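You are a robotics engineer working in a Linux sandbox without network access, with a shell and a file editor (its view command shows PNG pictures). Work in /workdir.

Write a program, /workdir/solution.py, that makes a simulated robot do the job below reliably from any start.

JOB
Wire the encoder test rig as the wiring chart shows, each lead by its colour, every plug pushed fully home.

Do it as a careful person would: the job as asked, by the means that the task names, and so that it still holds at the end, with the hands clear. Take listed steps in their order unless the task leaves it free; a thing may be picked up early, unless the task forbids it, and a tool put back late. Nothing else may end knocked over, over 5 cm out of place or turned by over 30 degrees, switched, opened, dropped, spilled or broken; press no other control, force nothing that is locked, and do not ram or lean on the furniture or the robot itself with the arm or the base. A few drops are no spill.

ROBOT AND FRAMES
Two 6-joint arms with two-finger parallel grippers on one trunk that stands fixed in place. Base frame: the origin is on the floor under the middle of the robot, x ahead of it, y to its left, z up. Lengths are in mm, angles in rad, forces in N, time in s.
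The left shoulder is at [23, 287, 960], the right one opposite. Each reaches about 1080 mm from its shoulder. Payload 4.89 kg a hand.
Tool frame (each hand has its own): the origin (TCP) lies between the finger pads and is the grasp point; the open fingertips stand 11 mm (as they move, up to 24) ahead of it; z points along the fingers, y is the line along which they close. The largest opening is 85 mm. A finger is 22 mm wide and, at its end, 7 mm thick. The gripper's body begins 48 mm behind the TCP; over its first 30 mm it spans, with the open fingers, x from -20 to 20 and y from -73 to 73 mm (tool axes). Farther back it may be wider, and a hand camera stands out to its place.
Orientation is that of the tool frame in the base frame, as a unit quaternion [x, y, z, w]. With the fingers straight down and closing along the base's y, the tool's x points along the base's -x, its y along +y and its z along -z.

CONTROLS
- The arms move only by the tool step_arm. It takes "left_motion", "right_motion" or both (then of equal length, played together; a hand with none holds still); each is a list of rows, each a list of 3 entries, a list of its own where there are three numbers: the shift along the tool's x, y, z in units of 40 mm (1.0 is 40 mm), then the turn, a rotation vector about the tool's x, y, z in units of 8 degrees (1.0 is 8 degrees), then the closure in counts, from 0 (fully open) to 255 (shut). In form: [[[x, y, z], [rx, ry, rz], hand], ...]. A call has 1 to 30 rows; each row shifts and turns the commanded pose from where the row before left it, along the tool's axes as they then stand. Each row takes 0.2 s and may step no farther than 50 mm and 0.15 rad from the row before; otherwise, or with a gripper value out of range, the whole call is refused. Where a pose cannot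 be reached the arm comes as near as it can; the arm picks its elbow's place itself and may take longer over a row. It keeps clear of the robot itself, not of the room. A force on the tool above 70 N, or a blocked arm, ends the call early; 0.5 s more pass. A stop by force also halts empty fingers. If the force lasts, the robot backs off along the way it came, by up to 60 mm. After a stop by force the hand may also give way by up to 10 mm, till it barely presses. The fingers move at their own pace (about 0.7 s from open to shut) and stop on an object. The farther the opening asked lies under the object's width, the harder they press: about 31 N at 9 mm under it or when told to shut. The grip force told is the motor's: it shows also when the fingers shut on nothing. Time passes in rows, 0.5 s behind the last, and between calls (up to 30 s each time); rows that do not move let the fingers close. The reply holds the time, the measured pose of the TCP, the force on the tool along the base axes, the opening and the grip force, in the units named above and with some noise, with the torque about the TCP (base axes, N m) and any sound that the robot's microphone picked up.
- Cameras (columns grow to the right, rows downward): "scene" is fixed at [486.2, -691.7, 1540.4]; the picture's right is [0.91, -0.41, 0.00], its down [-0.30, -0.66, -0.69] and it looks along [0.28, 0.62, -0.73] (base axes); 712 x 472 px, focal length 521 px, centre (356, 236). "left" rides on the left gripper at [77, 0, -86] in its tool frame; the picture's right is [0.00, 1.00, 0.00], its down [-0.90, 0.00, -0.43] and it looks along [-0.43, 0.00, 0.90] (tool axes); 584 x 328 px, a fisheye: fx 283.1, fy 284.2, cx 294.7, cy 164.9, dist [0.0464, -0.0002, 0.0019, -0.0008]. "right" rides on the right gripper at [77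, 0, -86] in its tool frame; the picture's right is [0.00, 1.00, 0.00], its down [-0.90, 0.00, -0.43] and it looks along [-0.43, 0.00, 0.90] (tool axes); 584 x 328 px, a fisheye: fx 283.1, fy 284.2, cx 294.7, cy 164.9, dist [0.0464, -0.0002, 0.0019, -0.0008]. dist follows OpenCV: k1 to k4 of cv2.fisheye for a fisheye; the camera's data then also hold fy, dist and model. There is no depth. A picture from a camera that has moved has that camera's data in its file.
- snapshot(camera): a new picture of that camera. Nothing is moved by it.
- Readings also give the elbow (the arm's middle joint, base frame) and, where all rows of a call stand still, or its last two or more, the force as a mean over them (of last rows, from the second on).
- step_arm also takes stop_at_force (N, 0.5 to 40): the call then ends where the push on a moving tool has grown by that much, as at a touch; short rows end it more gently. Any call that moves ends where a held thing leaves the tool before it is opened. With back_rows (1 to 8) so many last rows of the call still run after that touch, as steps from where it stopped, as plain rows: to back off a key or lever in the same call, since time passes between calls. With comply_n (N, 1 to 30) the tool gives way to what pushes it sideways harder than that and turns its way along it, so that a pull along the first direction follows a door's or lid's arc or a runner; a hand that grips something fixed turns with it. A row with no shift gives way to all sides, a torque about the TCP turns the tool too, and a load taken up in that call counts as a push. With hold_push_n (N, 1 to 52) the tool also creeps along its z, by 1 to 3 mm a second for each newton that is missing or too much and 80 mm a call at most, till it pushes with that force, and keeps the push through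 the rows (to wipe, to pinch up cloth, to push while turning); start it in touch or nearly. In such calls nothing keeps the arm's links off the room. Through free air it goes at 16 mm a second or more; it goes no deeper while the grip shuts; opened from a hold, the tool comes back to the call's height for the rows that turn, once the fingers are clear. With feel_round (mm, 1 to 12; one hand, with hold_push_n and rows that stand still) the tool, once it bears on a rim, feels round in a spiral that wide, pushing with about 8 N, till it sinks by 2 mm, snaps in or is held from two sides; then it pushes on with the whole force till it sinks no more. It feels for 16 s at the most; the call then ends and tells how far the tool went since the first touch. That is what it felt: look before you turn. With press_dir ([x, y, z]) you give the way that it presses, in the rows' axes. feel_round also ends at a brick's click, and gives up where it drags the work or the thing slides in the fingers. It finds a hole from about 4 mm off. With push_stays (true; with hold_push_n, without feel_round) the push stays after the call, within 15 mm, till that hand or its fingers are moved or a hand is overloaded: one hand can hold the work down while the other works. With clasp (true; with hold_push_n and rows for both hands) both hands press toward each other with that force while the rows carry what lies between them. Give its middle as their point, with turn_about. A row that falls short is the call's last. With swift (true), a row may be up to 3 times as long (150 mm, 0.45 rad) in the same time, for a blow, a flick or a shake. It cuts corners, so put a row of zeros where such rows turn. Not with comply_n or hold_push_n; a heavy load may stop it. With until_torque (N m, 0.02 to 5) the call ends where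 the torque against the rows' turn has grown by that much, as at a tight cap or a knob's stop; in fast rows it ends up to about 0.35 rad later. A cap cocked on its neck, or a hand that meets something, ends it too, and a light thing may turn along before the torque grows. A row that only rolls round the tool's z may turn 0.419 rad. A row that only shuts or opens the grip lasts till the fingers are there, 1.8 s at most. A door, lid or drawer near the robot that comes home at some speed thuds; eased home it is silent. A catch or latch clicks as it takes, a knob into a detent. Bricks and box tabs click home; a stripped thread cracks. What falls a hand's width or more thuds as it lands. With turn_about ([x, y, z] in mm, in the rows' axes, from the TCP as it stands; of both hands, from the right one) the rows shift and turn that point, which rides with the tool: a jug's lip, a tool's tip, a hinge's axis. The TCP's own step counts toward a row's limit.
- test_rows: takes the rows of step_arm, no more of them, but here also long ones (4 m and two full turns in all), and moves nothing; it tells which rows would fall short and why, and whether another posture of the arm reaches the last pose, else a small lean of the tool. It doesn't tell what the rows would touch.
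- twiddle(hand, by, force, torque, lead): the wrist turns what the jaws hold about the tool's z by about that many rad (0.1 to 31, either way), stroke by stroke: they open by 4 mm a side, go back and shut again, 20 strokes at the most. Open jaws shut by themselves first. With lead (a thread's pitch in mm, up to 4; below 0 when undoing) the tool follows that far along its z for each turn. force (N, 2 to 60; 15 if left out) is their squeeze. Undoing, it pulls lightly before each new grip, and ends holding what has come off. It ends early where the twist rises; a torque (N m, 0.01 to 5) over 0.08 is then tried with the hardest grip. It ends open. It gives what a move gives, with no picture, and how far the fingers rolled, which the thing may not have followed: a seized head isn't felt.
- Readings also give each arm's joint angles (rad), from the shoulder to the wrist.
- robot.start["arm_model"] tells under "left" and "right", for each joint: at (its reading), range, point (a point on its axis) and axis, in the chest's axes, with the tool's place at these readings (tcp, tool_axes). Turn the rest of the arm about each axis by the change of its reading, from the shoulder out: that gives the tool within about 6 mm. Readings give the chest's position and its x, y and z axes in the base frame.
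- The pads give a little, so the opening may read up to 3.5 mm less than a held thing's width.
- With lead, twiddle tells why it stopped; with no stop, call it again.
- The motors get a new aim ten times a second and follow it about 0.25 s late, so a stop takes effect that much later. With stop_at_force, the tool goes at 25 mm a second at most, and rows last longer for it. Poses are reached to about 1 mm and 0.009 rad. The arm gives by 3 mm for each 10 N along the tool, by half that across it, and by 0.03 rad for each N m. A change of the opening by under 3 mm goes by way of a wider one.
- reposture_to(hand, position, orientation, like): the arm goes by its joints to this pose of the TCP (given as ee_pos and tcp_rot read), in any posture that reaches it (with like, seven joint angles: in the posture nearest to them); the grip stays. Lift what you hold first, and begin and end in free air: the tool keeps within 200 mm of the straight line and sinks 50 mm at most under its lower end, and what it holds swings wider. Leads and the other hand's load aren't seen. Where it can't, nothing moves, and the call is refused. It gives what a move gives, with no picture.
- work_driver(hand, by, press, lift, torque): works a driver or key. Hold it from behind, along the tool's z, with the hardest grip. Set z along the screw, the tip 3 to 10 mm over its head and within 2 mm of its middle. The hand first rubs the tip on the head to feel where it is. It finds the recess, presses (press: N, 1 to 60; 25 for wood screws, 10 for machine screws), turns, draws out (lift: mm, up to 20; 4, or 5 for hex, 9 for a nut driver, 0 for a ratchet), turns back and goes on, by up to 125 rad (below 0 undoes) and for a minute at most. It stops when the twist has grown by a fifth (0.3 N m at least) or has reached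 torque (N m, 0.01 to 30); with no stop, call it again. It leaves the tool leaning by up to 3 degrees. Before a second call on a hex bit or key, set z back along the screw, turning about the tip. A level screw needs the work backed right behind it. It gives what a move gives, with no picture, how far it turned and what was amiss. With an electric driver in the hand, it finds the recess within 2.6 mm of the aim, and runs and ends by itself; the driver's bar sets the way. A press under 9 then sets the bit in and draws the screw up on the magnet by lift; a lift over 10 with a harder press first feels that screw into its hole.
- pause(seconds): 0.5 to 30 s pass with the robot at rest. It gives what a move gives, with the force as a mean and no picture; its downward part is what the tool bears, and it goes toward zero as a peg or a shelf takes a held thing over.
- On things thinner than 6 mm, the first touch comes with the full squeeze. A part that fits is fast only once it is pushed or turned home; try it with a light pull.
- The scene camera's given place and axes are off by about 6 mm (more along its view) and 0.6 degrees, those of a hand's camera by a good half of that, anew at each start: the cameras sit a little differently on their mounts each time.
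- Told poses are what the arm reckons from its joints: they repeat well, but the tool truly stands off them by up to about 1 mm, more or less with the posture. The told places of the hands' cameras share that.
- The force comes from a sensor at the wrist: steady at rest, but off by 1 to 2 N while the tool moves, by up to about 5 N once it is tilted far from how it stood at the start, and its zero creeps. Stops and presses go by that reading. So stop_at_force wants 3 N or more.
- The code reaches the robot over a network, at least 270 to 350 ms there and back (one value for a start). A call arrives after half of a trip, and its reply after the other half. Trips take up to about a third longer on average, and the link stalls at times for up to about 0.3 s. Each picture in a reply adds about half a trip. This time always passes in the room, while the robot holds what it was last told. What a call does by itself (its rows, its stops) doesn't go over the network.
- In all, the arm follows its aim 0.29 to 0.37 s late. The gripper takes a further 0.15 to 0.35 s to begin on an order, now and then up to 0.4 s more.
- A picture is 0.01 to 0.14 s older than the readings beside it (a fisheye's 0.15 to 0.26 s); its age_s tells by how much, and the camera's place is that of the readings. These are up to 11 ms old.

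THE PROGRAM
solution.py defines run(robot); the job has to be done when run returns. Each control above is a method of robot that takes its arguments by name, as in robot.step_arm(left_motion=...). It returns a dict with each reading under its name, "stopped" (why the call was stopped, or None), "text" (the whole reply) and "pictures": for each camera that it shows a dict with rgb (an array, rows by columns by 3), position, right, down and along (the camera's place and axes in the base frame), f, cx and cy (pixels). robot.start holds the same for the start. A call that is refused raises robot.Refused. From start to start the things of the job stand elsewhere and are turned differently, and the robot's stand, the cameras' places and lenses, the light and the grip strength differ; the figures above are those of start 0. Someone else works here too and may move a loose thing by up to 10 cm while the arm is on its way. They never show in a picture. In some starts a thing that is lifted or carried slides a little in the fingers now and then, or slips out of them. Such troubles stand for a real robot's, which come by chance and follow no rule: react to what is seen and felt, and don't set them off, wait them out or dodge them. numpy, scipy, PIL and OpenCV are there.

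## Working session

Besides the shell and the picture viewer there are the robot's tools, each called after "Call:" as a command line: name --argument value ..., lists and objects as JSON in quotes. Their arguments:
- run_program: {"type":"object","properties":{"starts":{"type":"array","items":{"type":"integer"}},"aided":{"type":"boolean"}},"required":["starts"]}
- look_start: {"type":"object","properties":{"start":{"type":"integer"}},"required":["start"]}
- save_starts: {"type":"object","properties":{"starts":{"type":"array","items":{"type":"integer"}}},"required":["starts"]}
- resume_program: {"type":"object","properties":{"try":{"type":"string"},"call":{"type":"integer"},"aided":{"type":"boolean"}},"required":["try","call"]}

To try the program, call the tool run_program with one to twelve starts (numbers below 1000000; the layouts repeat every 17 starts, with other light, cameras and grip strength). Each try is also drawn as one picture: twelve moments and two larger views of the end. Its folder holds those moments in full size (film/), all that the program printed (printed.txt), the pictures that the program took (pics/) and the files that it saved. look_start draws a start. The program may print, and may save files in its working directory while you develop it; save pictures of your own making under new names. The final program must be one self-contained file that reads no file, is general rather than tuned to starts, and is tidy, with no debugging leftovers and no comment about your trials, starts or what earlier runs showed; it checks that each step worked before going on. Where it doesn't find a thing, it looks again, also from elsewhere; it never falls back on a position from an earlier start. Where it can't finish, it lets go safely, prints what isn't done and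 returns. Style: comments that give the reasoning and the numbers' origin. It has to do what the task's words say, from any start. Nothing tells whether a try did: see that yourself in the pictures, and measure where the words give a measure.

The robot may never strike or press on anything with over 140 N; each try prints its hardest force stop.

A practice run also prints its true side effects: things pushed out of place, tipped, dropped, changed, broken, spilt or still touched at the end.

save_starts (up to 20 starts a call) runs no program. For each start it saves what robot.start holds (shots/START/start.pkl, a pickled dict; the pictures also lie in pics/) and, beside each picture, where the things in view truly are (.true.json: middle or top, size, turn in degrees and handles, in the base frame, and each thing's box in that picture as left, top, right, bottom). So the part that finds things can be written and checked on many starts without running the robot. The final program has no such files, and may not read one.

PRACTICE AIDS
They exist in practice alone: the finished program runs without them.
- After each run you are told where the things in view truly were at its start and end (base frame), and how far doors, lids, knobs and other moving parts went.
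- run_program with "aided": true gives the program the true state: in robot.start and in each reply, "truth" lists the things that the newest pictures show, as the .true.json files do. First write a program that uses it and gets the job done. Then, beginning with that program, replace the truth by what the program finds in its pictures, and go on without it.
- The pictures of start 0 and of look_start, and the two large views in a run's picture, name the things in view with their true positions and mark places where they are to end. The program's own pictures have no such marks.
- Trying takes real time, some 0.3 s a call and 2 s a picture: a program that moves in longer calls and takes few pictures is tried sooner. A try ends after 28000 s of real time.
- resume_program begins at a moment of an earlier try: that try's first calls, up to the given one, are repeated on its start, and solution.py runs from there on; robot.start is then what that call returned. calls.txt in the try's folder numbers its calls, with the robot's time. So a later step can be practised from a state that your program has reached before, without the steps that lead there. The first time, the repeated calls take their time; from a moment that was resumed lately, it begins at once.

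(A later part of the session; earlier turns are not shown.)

View /workdir/v/a.png

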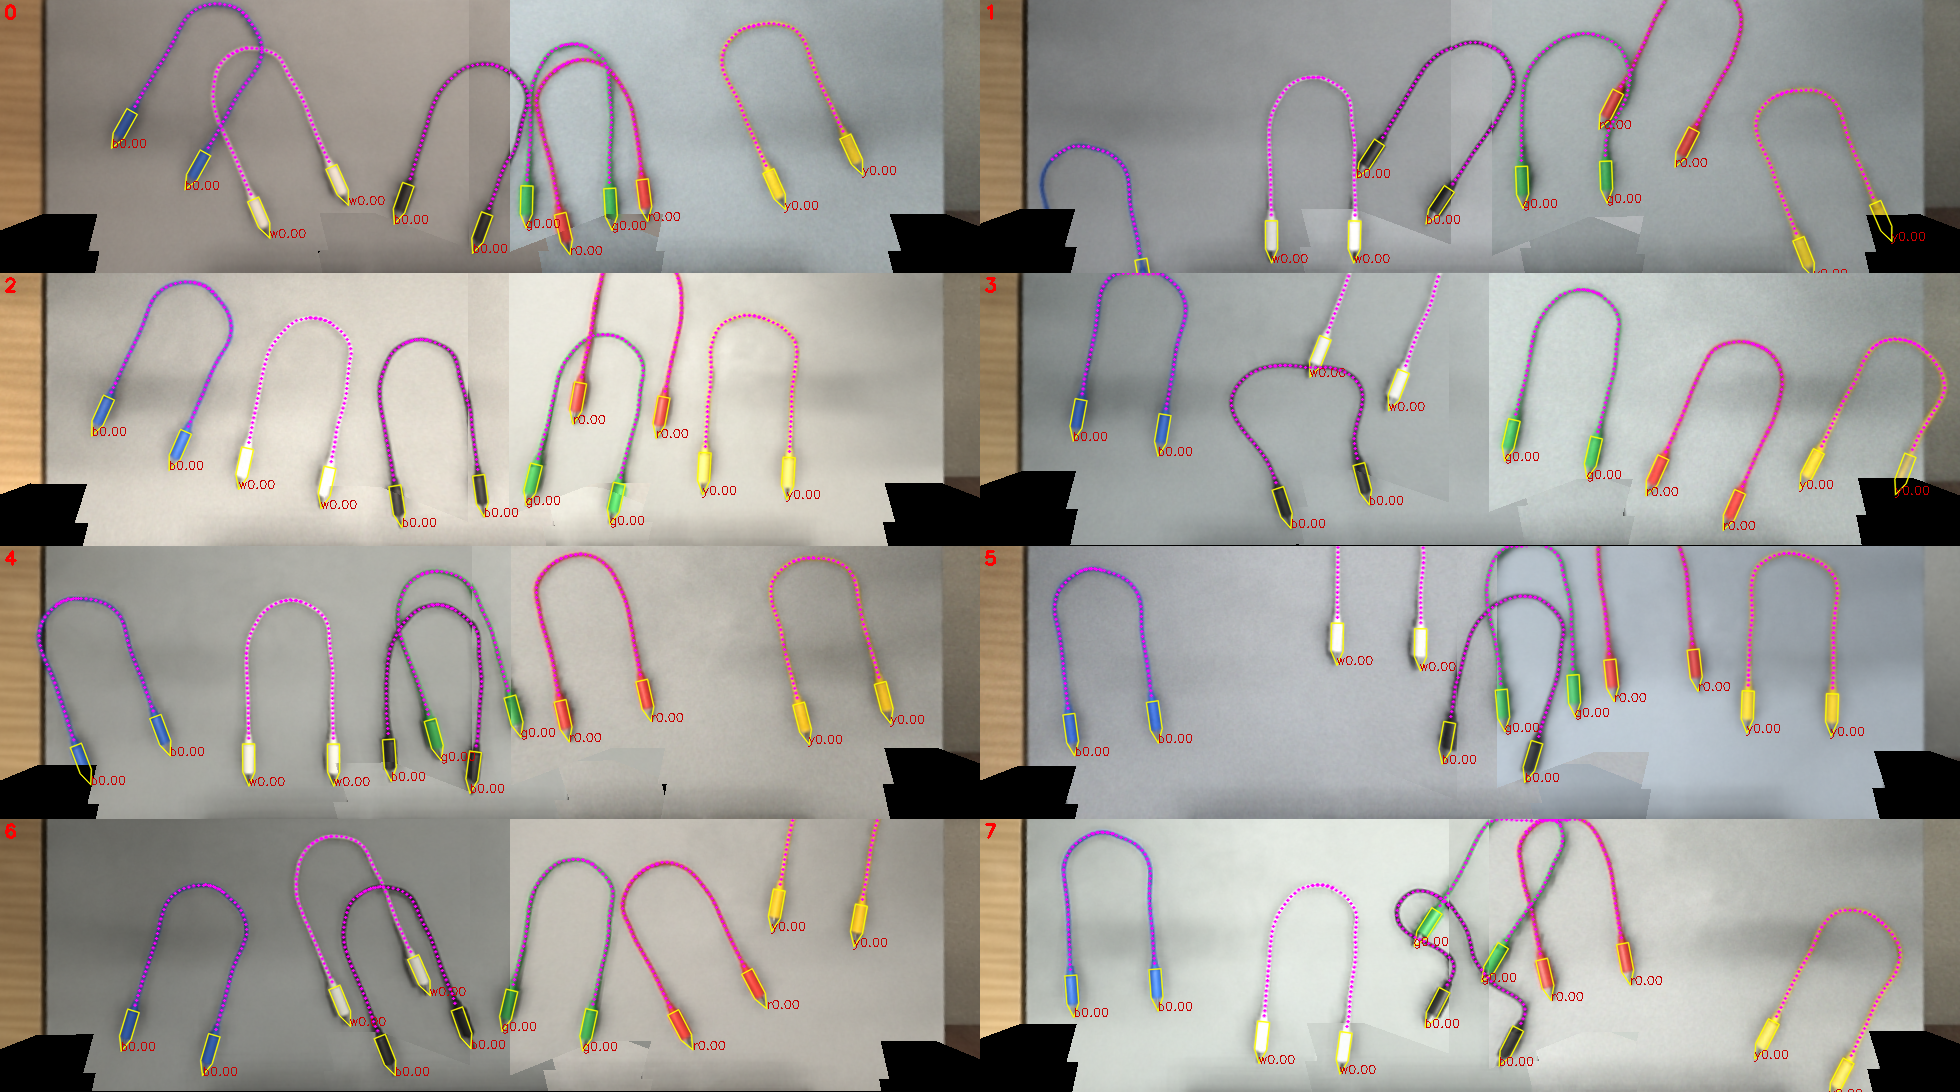

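```bash
cd /workdir && ls && cat build.sh && wc -l src/*.py && cat src/a_base.py
```

```text
__pycache__
build.sh
cam0.py
ds.py
e1.py
e2.py
e3.py
e4.py
lib0.py
lib1.py
mont.py
old
pics
rig0.py
runs
shots
solution.py
src
start0
t1.py
t10.py
t11.py
t2.py
t3.py
t5.py
t6.py
t7.py
t8.py
t9.py
tops.py
v
#!/bin/sh
cd /workdir; cat src/a_base.py src/b_see.py src/dbg.py src/c_job.py > solution.py; python3 -m py_compile solution.py && python3 -m pyflakes solution.py 2>/dev/null; true
  224 src/a_base.py
  169 src/b_see.py
  485 src/c_job.py
   30 src/dbg.py
   77 src/e5.py
   15 src/e6.py
   70 src/e7.py
   95 src/naive.py
 1165 total
import itertools
from collections import Counter, namedtuple

import cv2
import numpy as np
from scipy import ndimage
from scipy.optimize import least_squares, minimize
from scipy.spatial.transform import Rotation as Rot

SOCKETS = ["IN", "OUT", "+5V", "EARTH", "0V", "V+", "V-", "A", "B", "GND", "TRIG", "CH1", "CH2", "COM"]
ROW = -np.cumsum([0, 50, 63.5, 36, 36, 57, 36, 36, 36, 36, 59, 36, 36, 36])
ROW -= ROW.mean()
SOCKET_HEIGHT = 32.0
BOX_HEIGHT = 75.0

TILT = 0.21
TIP_AHEAD = 24.3
FORWARD, UP = np.array([1.0, 0.0, 0.0]), np.array([0.0, 0.0, 1.0])


def heading(yaw):
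    return np.array([np.cos(yaw), np.sin(yaw), 0.0])


def wrap(angle):
    return (angle + np.pi) % (2 * np.pi) - np.pi


def ramp(x, low, high):
    return np.clip((x - low) / (high - low), 0, 1)


def hand_axes(yaw=0.0, tilt=TILT):
    return Rot.from_euler("yz", [-tilt, yaw]).as_matrix() @ np.diag([-1.0, 1.0, -1.0])


def tip_drop(tilt):
    return TIP_AHEAD * np.cos(tilt) + 11 * np.sin(tilt)


class View:
    def __init__(self, picture, tool, fix=np.zeros(6)):
        self.picture, self.tool = picture, tool
        self.rgb = picture["rgb"]
        u, _, vt = np.linalg.svd(np.array([picture["right"], picture["down"], picture["along"]], float).T)
        told = u @ vt
        self.place = np.array(picture["position"], float) + told @ fix[:3]
        self.axes = told @ Rot.from_rotvec(fix[3:6] / 1000).as_matrix()
        self.focal = np.array([picture["f"], picture["fy"]])
        self.centre = np.array([picture["cx"], picture["cy"]])

    def corrected(self, fix):
        return View(self.picture, self.tool, fix)

    def project(self, points):
        q = (np.asarray(points, float) - self.place) @ self.axes
        r = np.maximum(np.hypot(q[..., 0], q[..., 1]), 1e-9)
        t = np.arctan2(r, q[..., 2])
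        k, t2 = self.picture["dist"], t * t
        t = t * (1 + t2 * (k[0] + t2 * (k[1] + t2 * (k[2] + t2 * k[3]))))
        return q[..., :2] * (t / r)[..., None] * self.focal + self.centre

    def sample(self, points):
        uv = self.project(points).astype(np.float32)
        return cv2.remap(self.rgb, uv[..., 0], uv[..., 1], cv2.INTER_LINEAR)

    def shows(self, points, margin=1):
        uv = self.project(points)
        shown = np.all((uv >= margin) & (uv <= np.array(self.rgb.shape[1::-1]) - 1 - margin), axis=-1)
        place, axes, opening = self.tool
        eye, ray = (self.place - place) @ axes, (points - self.place) @ axes
        tip = TIP_AHEAD - 13 * (opening / 85) ** 3 + 3
        for x in (14, 0, -14):
            t = (x - eye[0]) / np.minimum(ray[..., 0], -1e-6)
            aside, behind = np.abs(eye[1] + t * ray[..., 1]) - opening / 2, tip - eye[2] - t * ray[..., 2]
            shown &= ~((t < 1) & (behind > 0) & (aside < 16 + behind) & ((aside > -3 - behind / 5) | (behind > 50)))
        return shown


class Hand:
    def __init__(self, robot, side):
        self.robot, self.side = robot, side
        self.sign = 1 if side == "left" else -1
        self.closure = 0
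        self.fix = np.zeros(6)
        self.table = self.sockets = None
        self.read(robot.start)

    def read(self, reply):
        self.place = np.array(reply[self.side + "_ee_pos"], float)
        self.axes = Rot.from_quat(reply[self.side + "_tcp_rot"]).as_matrix()
        self.opening = reply[self.side + "_opening"]

    def rows(self, legs, step, swing):
        place, axes, rows = self.place, self.axes, []
        for goal, goal_axes in legs:
            turn = np.zeros(3) if goal_axes is None else Rot.from_matrix(axes.T @ goal_axes).as_rotvec()
            n = max(1, int(np.ceil(max(np.linalg.norm(goal - place) / step, np.linalg.norm(turn) / swing))))
            for _ in range(n):
                rows.append([(axes.T @ (goal - place) / n / 40).tolist(), (np.degrees(turn / n) / 8).tolist(),
                             self.closure])
                axes = axes @ Rot.from_rotvec(turn / n).as_matrix()
            place = goal
        return rows

    def travel(self, legs, step=45, opening=None, rest=1, **options):
        if opening is not None:
            self.closure = 255 if opening <= 0 else int(np.clip(round((86.6 - opening) / 0.342), 0, 255))
        rows = self.rows(legs, step, 0.13) + [[[0, 0, 0], [0, 0, 0], self.closure]] * rest
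        self.heard = ""
        for i in range(0, len(rows), 30):
            reply = self.robot.step_arm(**{self.side + "_motion": rows[i:i + 30]}, **options)
            self.read(reply)
            self.heard += str(reply.get("heard", ""))
            if reply["stopped"]:
                break
        dbg_go(self, legs, reply)  #DBG
        return not reply["stopped"]

    def go(self, place, axes=None, **options):
        return self.travel([(place, axes)], **options)

    def grip(self, opening):
        self.travel([], opening=opening)

    def reaches(self, legs):
        reply = self.robot.test_rows(**{self.side + "_motion": self.rows(legs, 1000, 1.0)})
        if "fall short" in reply["text"]: dbg('  REACH', self.side, [l[0].round() for l in legs], reply["text"][:200])  #DBG
        return "fall short" not in reply["text"]

    def look(self):
        picture = self.robot.snapshot(camera=self.side)["pictures"][self.side]
        view = View(picture, (self.place, self.axes, self.opening), self.fix)
        dbg_view(self, view)  #DBG
        return view


def ring_template(grain, half):
    g = np.arange(-half, half + grain / 2, grain)
    r = np.hypot(*np.meshgrid(g, g))
    ring = np.clip((8 - r) / grain + 0.5, 0, 1) * np.clip((r - 2.5) / grain + 0.5, 0, 1)
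    return cv2.GaussianBlur(ring.astype(np.float32), (0, 0), 1.0 / grain)


def ring_match(view, points, template):
    grey = view.sample(points).astype(np.float32).mean(-1)
    grey += np.indices(grey.shape).sum(0) % 2
    return cv2.matchTemplate(grey, template, cv2.TM_CCOEFF_NORMED)


def find_row(views):
    template = ring_template(2, 12)
    ys, zs = np.arange(-640, 640, 2.0), np.arange(740, 806, 2.0)
    y, z = np.meshgrid(ys, zs)
    steps = np.round((ROW - ROW.min()) / 2).astype(int)
    found = []
    for x in np.arange(620, 1050, 6.0):
        points = np.stack([np.full_like(y, x), y, z], -1)
        match = cv2.dilate(np.max([ring_match(v, points, template) for v in views], 0), np.ones((3, 3)))
        n = match.shape[1] - steps.max()
        score = np.mean([match[:, i:i + n] for i in steps], 0)
        r, c = np.unravel_index(score.argmax(), score.shape)
        found.append((score[r, c], x, ys[c + 6] - ROW.min(), zs[r + 6]))
    score, *middle = max(found)
    return np.array(middle) if score > 0.7 else None


def find_ring(view, guess, search):
    if not view.shows(guess, 10):
        return None
    grain, half = 0.5, 10.5
    g = np.arange(-half - search, half + search + grain / 2, grain)
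    y, z = np.meshgrid(g, g)
    match = ring_match(view, guess + np.stack([0 * y, y, z], -1), ring_template(grain, half))
    r, c = np.unravel_index(match.argmax(), match.shape)
    if match[r, c] < 0.88 or not (0 < r < len(match) - 1 and 0 < c < len(match) - 1):
        return None

    def peak(a, b, d):
        return 0.5 * (a - d) / (a - 2 * b + d)

    cell = np.array([0, c + peak(*match[r, c - 1:c + 2]), r + peak(*match[r - 1:r + 2, c])])
    return guess + cell * grain - [0, search, search]


def find_gap(view):
    place, axes, _ = view.tool
    y, z = np.meshgrid(np.arange(-250, 251) / 10, np.arange(2.0, 14))
    profile = view.sample(place + np.stack([0 * y + 5, y, z], -1) @ axes.T).mean((0, 2))
    slope = np.gradient(np.log(profile + 10))
    middle = (np.convolve(slope, slope)[380:621].argmin() - 120) / 20
    return place + axes @ [5, 0, 8], view.project(place + axes @ [5, middle, 8])[0]


def row_points(row):
    return row[:3] + np.outer(ROW, [row[3] / 1000, 1, row[4] / 1000])


def calibrate(views, gap_view, middle, touch):
    state = np.r_[np.zeros(6), middle, 0, 0]
    for search in (13, 4, 4):
        sockets, seen = row_points(state[6:]), []
        for view in (v.corrected(state) for v in views):
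            rings = {j: find_ring(view, s, search) for j, s in enumerate(sockets) if abs(s[1] - view.place[1]) < 260}
            rings = {j: view.project(r) for j, r in rings.items() if r is not None}
            if rings:
                seen.append((view, list(rings), np.array(list(rings.values()))))
        if len(seen) < 4:
            return None
        gap, column = find_gap(gap_view.corrected(state))

        def misfit(s):
            row = row_points(s[6:])
            errors = [(v.corrected(s).project(row[js]) - uv).ravel() for v, js, uv in seen]
            height = s[8] + s[10] / 1000 * (touch[1] - s[7]) - touch[2] - SOCKET_HEIGHT
            centring = gap_view.corrected(s).project(gap)[0] - column
            return np.concatenate(errors + [s[:3] / 30, s[3:6] / 50, [height * 10, centring]])

        fit = least_squares(misfit, state, loss="soft_l1", f_scale=0.5)
        state = fit.x
    dbg('calib', state.round(2), len(fit.fun) // 2, np.median(np.abs(fit.fun)).round(2), fit.fun[-2:])  #DBG
    return state if np.median(np.abs(fit.fun)) < 0.6 else None
```

```bash
cd /workdir && cat src/b_see.py src/dbg.py
```

```text
COLOURS = ["red", "yellow", "green", "blue", "black", "white"]
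HUES = [0.0, 0.87, 2.35, -2.45]


def hue_maps(ratio):
    r, g, b = np.moveaxis(ratio, -1, 0)
    p, q = r - (g + b) / 2, (g - b) * 0.866
    chroma, hue = np.hypot(p, q), np.arctan2(q, p)
    return [ramp(chroma, 0.1, 0.35) * ramp(np.cos(hue - h), 0.87, 0.93) for h in HUES], ramp(chroma, 0.25, 0.12)


def colour_maps(rgb, valid, window):
    chequer = np.uint8(255 * (np.indices(valid.shape).sum(0) % 2))[..., None]
    ground = cv2.medianBlur(np.where(valid[..., None], rgb, chequer), window) + np.float32(8)
    ratio = (rgb + np.float32(8)) / ground
    maps, grey = hue_maps(ratio)
    light = ratio.mean(-1)
    headroom = np.clip(263 / ground.mean(-1) - 1, 0.08, 0.25)
    return np.float32(maps + [grey * ramp(light, 0.72, 0.42), grey * ramp((light - 1) / headroom, 0.2, 0.8)])


def read_chart(view, middle):
    up, left = np.meshgrid(np.arange(300, 0, -1.0), np.arange(350, -350, -1.0), indexing="ij")
    rgb = view.sample(middle + np.stack([170 + up * np.sin(0.35), left, 40 + up * np.cos(0.35)], -1)) + np.float32(8)
    ratio = rgb / np.percentile(rgb[:, 150:550], 85, axis=(0, 1))
    blue = np.uint8(hue_maps(ratio)[0][3] > 0.3)
    blue = cv2.morphologyEx(cv2.morphologyEx(blue, cv2.MORPH_CLOSE, np.ones((15, 15))), cv2.MORPH_OPEN, np.ones((25, 25)))
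    blocks = cv2.connectedComponentsWithStats(blue)[2][1:]
    blocks = [b for b in blocks if 90 < b[2] < 200 and b[1] + b[3] < len(blue) - 20]
    if not blocks:
        return None
    x, y, width, height, _ = max(blocks, key=lambda b: b[4])
    strip = rgb[y + height + 4:y + height + 13].mean(0)
    strip /= np.percentile(strip[x:x + width], 75, axis=0)
    ink = ndimage.uniform_filter1d(1 - strip.min(-1), 9)
    fits = [np.clip(np.round(x + width / 2 + shift - (ROW - ROW[7]) * width / 187.5 * scale).astype(int), 0, len(ink) - 1)
            for shift in range(-4, 5) for scale in np.arange(0.95, 1.05, 0.005)]
    columns = max(fits, key=lambda c: np.sqrt(ink[c].clip(0)).sum())
    stubs = ndimage.uniform_filter1d(strip, 3, axis=0)[columns]
    maps, grey = hue_maps(stubs)
    wiring, free = {}, set(range(len(ROW)))
    for colour, score in zip(COLOURS, maps + [grey * (1 - stubs.mean(-1)), ink[columns] * 8]):
        first, second, third, *_ = sorted(free, key=lambda j: -score[j])
        dbg('  chart', colour, first, second, score[[first, second, third]])  #DBG
        if score[second] < max(0.2, 1.6 * score[third]):
            return None
        wiring[colour] = sorted([first, second])
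        free -= {first, second}
    return wiring


def plug_shape(a, b, lean=(0, 0), soft=1.0):
    def box(a, b, first, last, half):
        return ramp(np.minimum(np.minimum(a - first, last - a), half - np.abs(b)), -soft, soft)

    shape = np.maximum(box(a, b, -23, -12, 3.5), box(a, b, -40, -21, 2))
    for h in (-5.5, -4, -2, 0, 2, 4, 5.5):
        shape = np.maximum(shape, box(a + lean[0] * h, b + lean[1] * h, -14, 14, np.sqrt(36 - h * h)))
    return shape


def patch(first, last, near, far):
    a, b = np.meshgrid(np.arange(first, last + 0.1), np.arange(near, far + 0.1))
    return np.r_[a.ravel(), a.ravel()], np.r_[b.ravel(), -b.ravel()]


def placed(pose, points):
    (a, b), c, s = points, np.cos(pose[2]), np.sin(pose[2])
    return np.stack([pose[0] + a * c - b * s, pose[1] + a * s + b * c], -1)


AROUND_PLUG = patch(-32, 22, 0.5, 10)


class Sheet:
    def __init__(self, low, high, z, grain):
        self.low, self.grain = np.array(low, float), grain
        x, y = np.meshgrid(*(np.arange(a, b, grain) for a, b in zip(low, high)), indexing="ij")
        self.points = np.stack([x, y, np.full_like(x, z)], -1)
        self.maps = np.zeros((len(COLOURS),) + x.shape, np.float32)
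        self.seen = np.zeros(x.shape, np.float32)
        self.eyes = self.points + 300 * UP

    def paint(self, view, allowed):
        valid = view.shows(self.points) & allowed
        maps = colour_maps(view.sample(self.points), valid, int(20 / self.grain) * 2 + 1)
        self.maps[:, valid], self.seen[valid], self.eyes[valid] = maps[:, valid], 1, view.place
        self.rgb = np.where(valid[..., None], view.sample(self.points), getattr(self, 'rgb', 0))  #DBG

    def layer(self, colour):
        return self.maps[COLOURS.index(colour)]

    def others(self, colour):
        return np.delete(self.maps, COLOURS.index(colour), 0).max(0)

    def at(self, image, xy):
        cells = (np.atleast_2d(xy)[..., :2] - self.low) / self.grain
        return ndimage.map_coordinates(image, np.moveaxis(cells, -1, 0), order=1, output=float)

    def fit_plug(self, colour, guess):
        layer, guess = self.layer(colour), np.array(guess, float)
        cell = tuple(np.clip(((guess[:2] - self.low) / self.grain).astype(int), 0, np.array(layer.shape) - 1))
        sight = Rot.from_euler("z", -guess[2]).apply(self.eyes[cell] - self.points[cell])
        shape = plug_shape(*AROUND_PLUG, sight[:2] / sight[2], max(0.8, np.linalg.norm(sight) / 250))

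        def misfit(pose):
            points = placed(pose, AROUND_PLUG)
            seen = self.at(self.seen, points) > 0.99
            if seen.mean() < 0.5:
                return 0
            model, values = (v[seen] - v[seen].mean() for v in (shape, self.at(layer, points)))
            return -model @ values / (np.linalg.norm(model) + 1e-6) / (np.linalg.norm(values) + 1) * seen.mean() ** 0.1

        fit = minimize(misfit, guess, method="Nelder-Mead", options=dict(
            initial_simplex=np.vstack([guess, guess + np.diag([2, 2, 0.15])]), xatol=0.05, fatol=1e-4))
        return -fit.fun, np.r_[fit.x[:2], wrap(fit.x[2])]

    def fit_cable(self, colour, guess):
        layer, core, flanks = self.layer(colour), patch(-11, 11, 0.5, 1.5), patch(-11, 11, 3.5, 4.5)
        poses = [np.r_[placed(guess, (0, aside)), guess[2] + turn]
                 for aside in np.arange(-9, 9.1, 0.5) for turn in np.arange(-0.3, 0.31, 0.06)]
        return max(((self.at(layer, placed(p, core)).mean() - self.at(layer, placed(p, flanks)).mean(), p)
                    for p in poses), key=lambda f: f[0])

    def blockers(self, colour, pose, grip):
        near, wide = (placed(pose, patch(-13, 11, start, grip.opening / 2 + 8.5)) for start in (0.5, grip.width / 2 + 5))
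        return {c for c in COLOURS if (self.at(self.layer(c), wide if c == colour else near) > 0.65).sum() > 8}

    def plugs(self, colour):
        layer = self.layer(colour)
        thick = cv2.GaussianBlur(cv2.erode(layer, np.ones((int(5 / self.grain),) * 2)), (0, 0), 5 / self.grain)
        peaks = np.argwhere((thick == ndimage.maximum_filter(thick, int(13 / self.grain))) & (thick > 0.08))
        shape = plug_shape(*AROUND_PLUG)
        found, best = [], []
        for cell in sorted(map(tuple, peaks), key=lambda c: -thick[c])[:8]:
            x, y, _ = self.points[cell]
            yaw = max(np.arange(0, 6.28, 0.2),
                      key=lambda t: (shape - shape.mean()) @ self.at(layer, placed((x, y, t), AROUND_PLUG)))
            found += [self.fit_plug(colour, (x, y, t)) for t in (yaw, yaw + np.pi)]
        for score, pose in sorted(found, key=lambda f: -f[0]):
            offsets = [Rot.from_euler("z", -p[2]).apply(pose - p)[:2] for _, p in best]
            if score > 0.62 and not any(abs(a) < 35 and abs(b) < 10 for a, b in offsets):
                best.append((score, pose))
        return best

    def trace(self, colour, plug):
        worth = np.max([cv2.GaussianBlur(self.layer(colour), (0, 0), 1.5), 0.3 * self.others(colour),
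                        0.3 * (1 - self.seen)], 0)
        bends = np.array([-0.45, -0.3, -0.15, -0.06, 0, 0.06, 0.15, 0.3, 0.45])
        paths, scores = np.array([[np.r_[placed(plug, (-20, 0)), plug[2]]]]), np.zeros(1)
        for _ in range(34):
            yaw = (paths[:, -1, 2, None] + bends).ravel()
            ends = np.repeat(paths[:, -1, :2], len(bends), 0) - 5 * np.stack([np.cos(yaw), np.sin(yaw)], -1)
            scores = (scores[:, None] - 1.5 * bends ** 2).ravel() + self.at(worth, ends)
            order = np.argsort(-scores)
            _, first = np.unique(np.round(np.c_[ends / 1.5, yaw / 0.15])[order], axis=0, return_index=True)
            keep = order[np.sort(first)[:150]]
            paths = np.concatenate([paths[keep // len(bends)], np.c_[ends, yaw][keep, None]], 1)
            scores = scores[keep]
        return np.c_[paths[0, :, :2], ndimage.uniform_filter1d(paths[0, :, 2], 4, mode="nearest")]


def find_edge(view, middle):
    x, y = np.meshgrid(np.arange(-200, -420, -1.0), np.arange(-150, 150, 3.0), indexing="ij")
    points = np.stack([middle[0] + x, view.place[1] + y, 0 * x + middle[2] - SOCKET_HEIGHT], -1)
    profile = np.log(np.median(view.sample(points), 1) + 8)
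    return points[(np.abs(profile[8:] - profile[:-8]).max(-1) > 0.2).argmax() + 7, 0, 0]


import pickle, time as _time
_log = open('log.txt', 'w')
_views = []
_t0 = _time.time()
_tag = ['']
np.set_printoptions(suppress=True, precision=2, linewidth=200)
def dbg(*a):
    print(*a, file=_log); _log.flush()
def dbg_go(hand, legs, reply):
    goal = legs[-1][0] if legs else hand.place
    rot = (Rot.from_matrix(hand.axes @ legs[-1][1].T).as_rotvec() * 1000).round(0) if legs and legs[-1][1] is not None else ''
    dbg('    go', hand.side[0], np.round(goal, 1), 'err', np.round(hand.place - goal, 1), rot, 'F', reply[hand.side + '_contact_force'], 'o', hand.opening, 't', reply['time'], (reply['stopped'] or '')[:110].replace('the force on the tool changed by as much as was asked; the commanded pose now lies on', 'FORCE'), hand.heard)
def dbg_view(hand, view):
    _views.append(dict(side=hand.side, fix=hand.fix.copy(), place=hand.place, axes=hand.axes, opening=hand.opening, truth=None, tag=_tag[0],
                       table=hand.table, sockets=hand.sockets, pic={k: v for k, v in view.picture.items() if k != 'rgb'}))
    pickle.dump(_views, open('views.pkl', 'wb'))
    dbg('    view', len(_views) - 1, _tag[0], 'real', round(_time.time() - _t0))
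def dbg_tag(t): _tag[0] = t
_maps = [0]
def dbg_map(job, plugs):
    sh = job.sheet; b = np.uint8(sh.rgb[..., ::-1]).copy()
    px = lambda q: np.int32(((np.array(q)[..., :2] - sh.low) / sh.grain)[..., ::-1] * 16)
    for p in plugs:
        cv2.polylines(b, [px(placed(p.pose, (np.array([-14, 14, 28, 14, -14.]), np.array([6, 6, 0, -6, -6.]))))], True, (0, 255, 255) if p.free else (255, 0, 255), 1, cv2.LINE_AA, 4)
        for q in p.cable[::2]: cv2.circle(b, tuple(px(q).tolist()), 16, (0, 0, 0), -1, cv2.LINE_AA, 4)
    cv2.imwrite('map%02d.jpg' % _maps[0], b)
    dbg('  map', _maps[0], [(p.colour, p.pose[:2].round().tolist(), round(np.degrees(p.pose[2])), 'free' if p.free else 'BLK', p.under) for p in plugs])
    _maps[0] += 1
```

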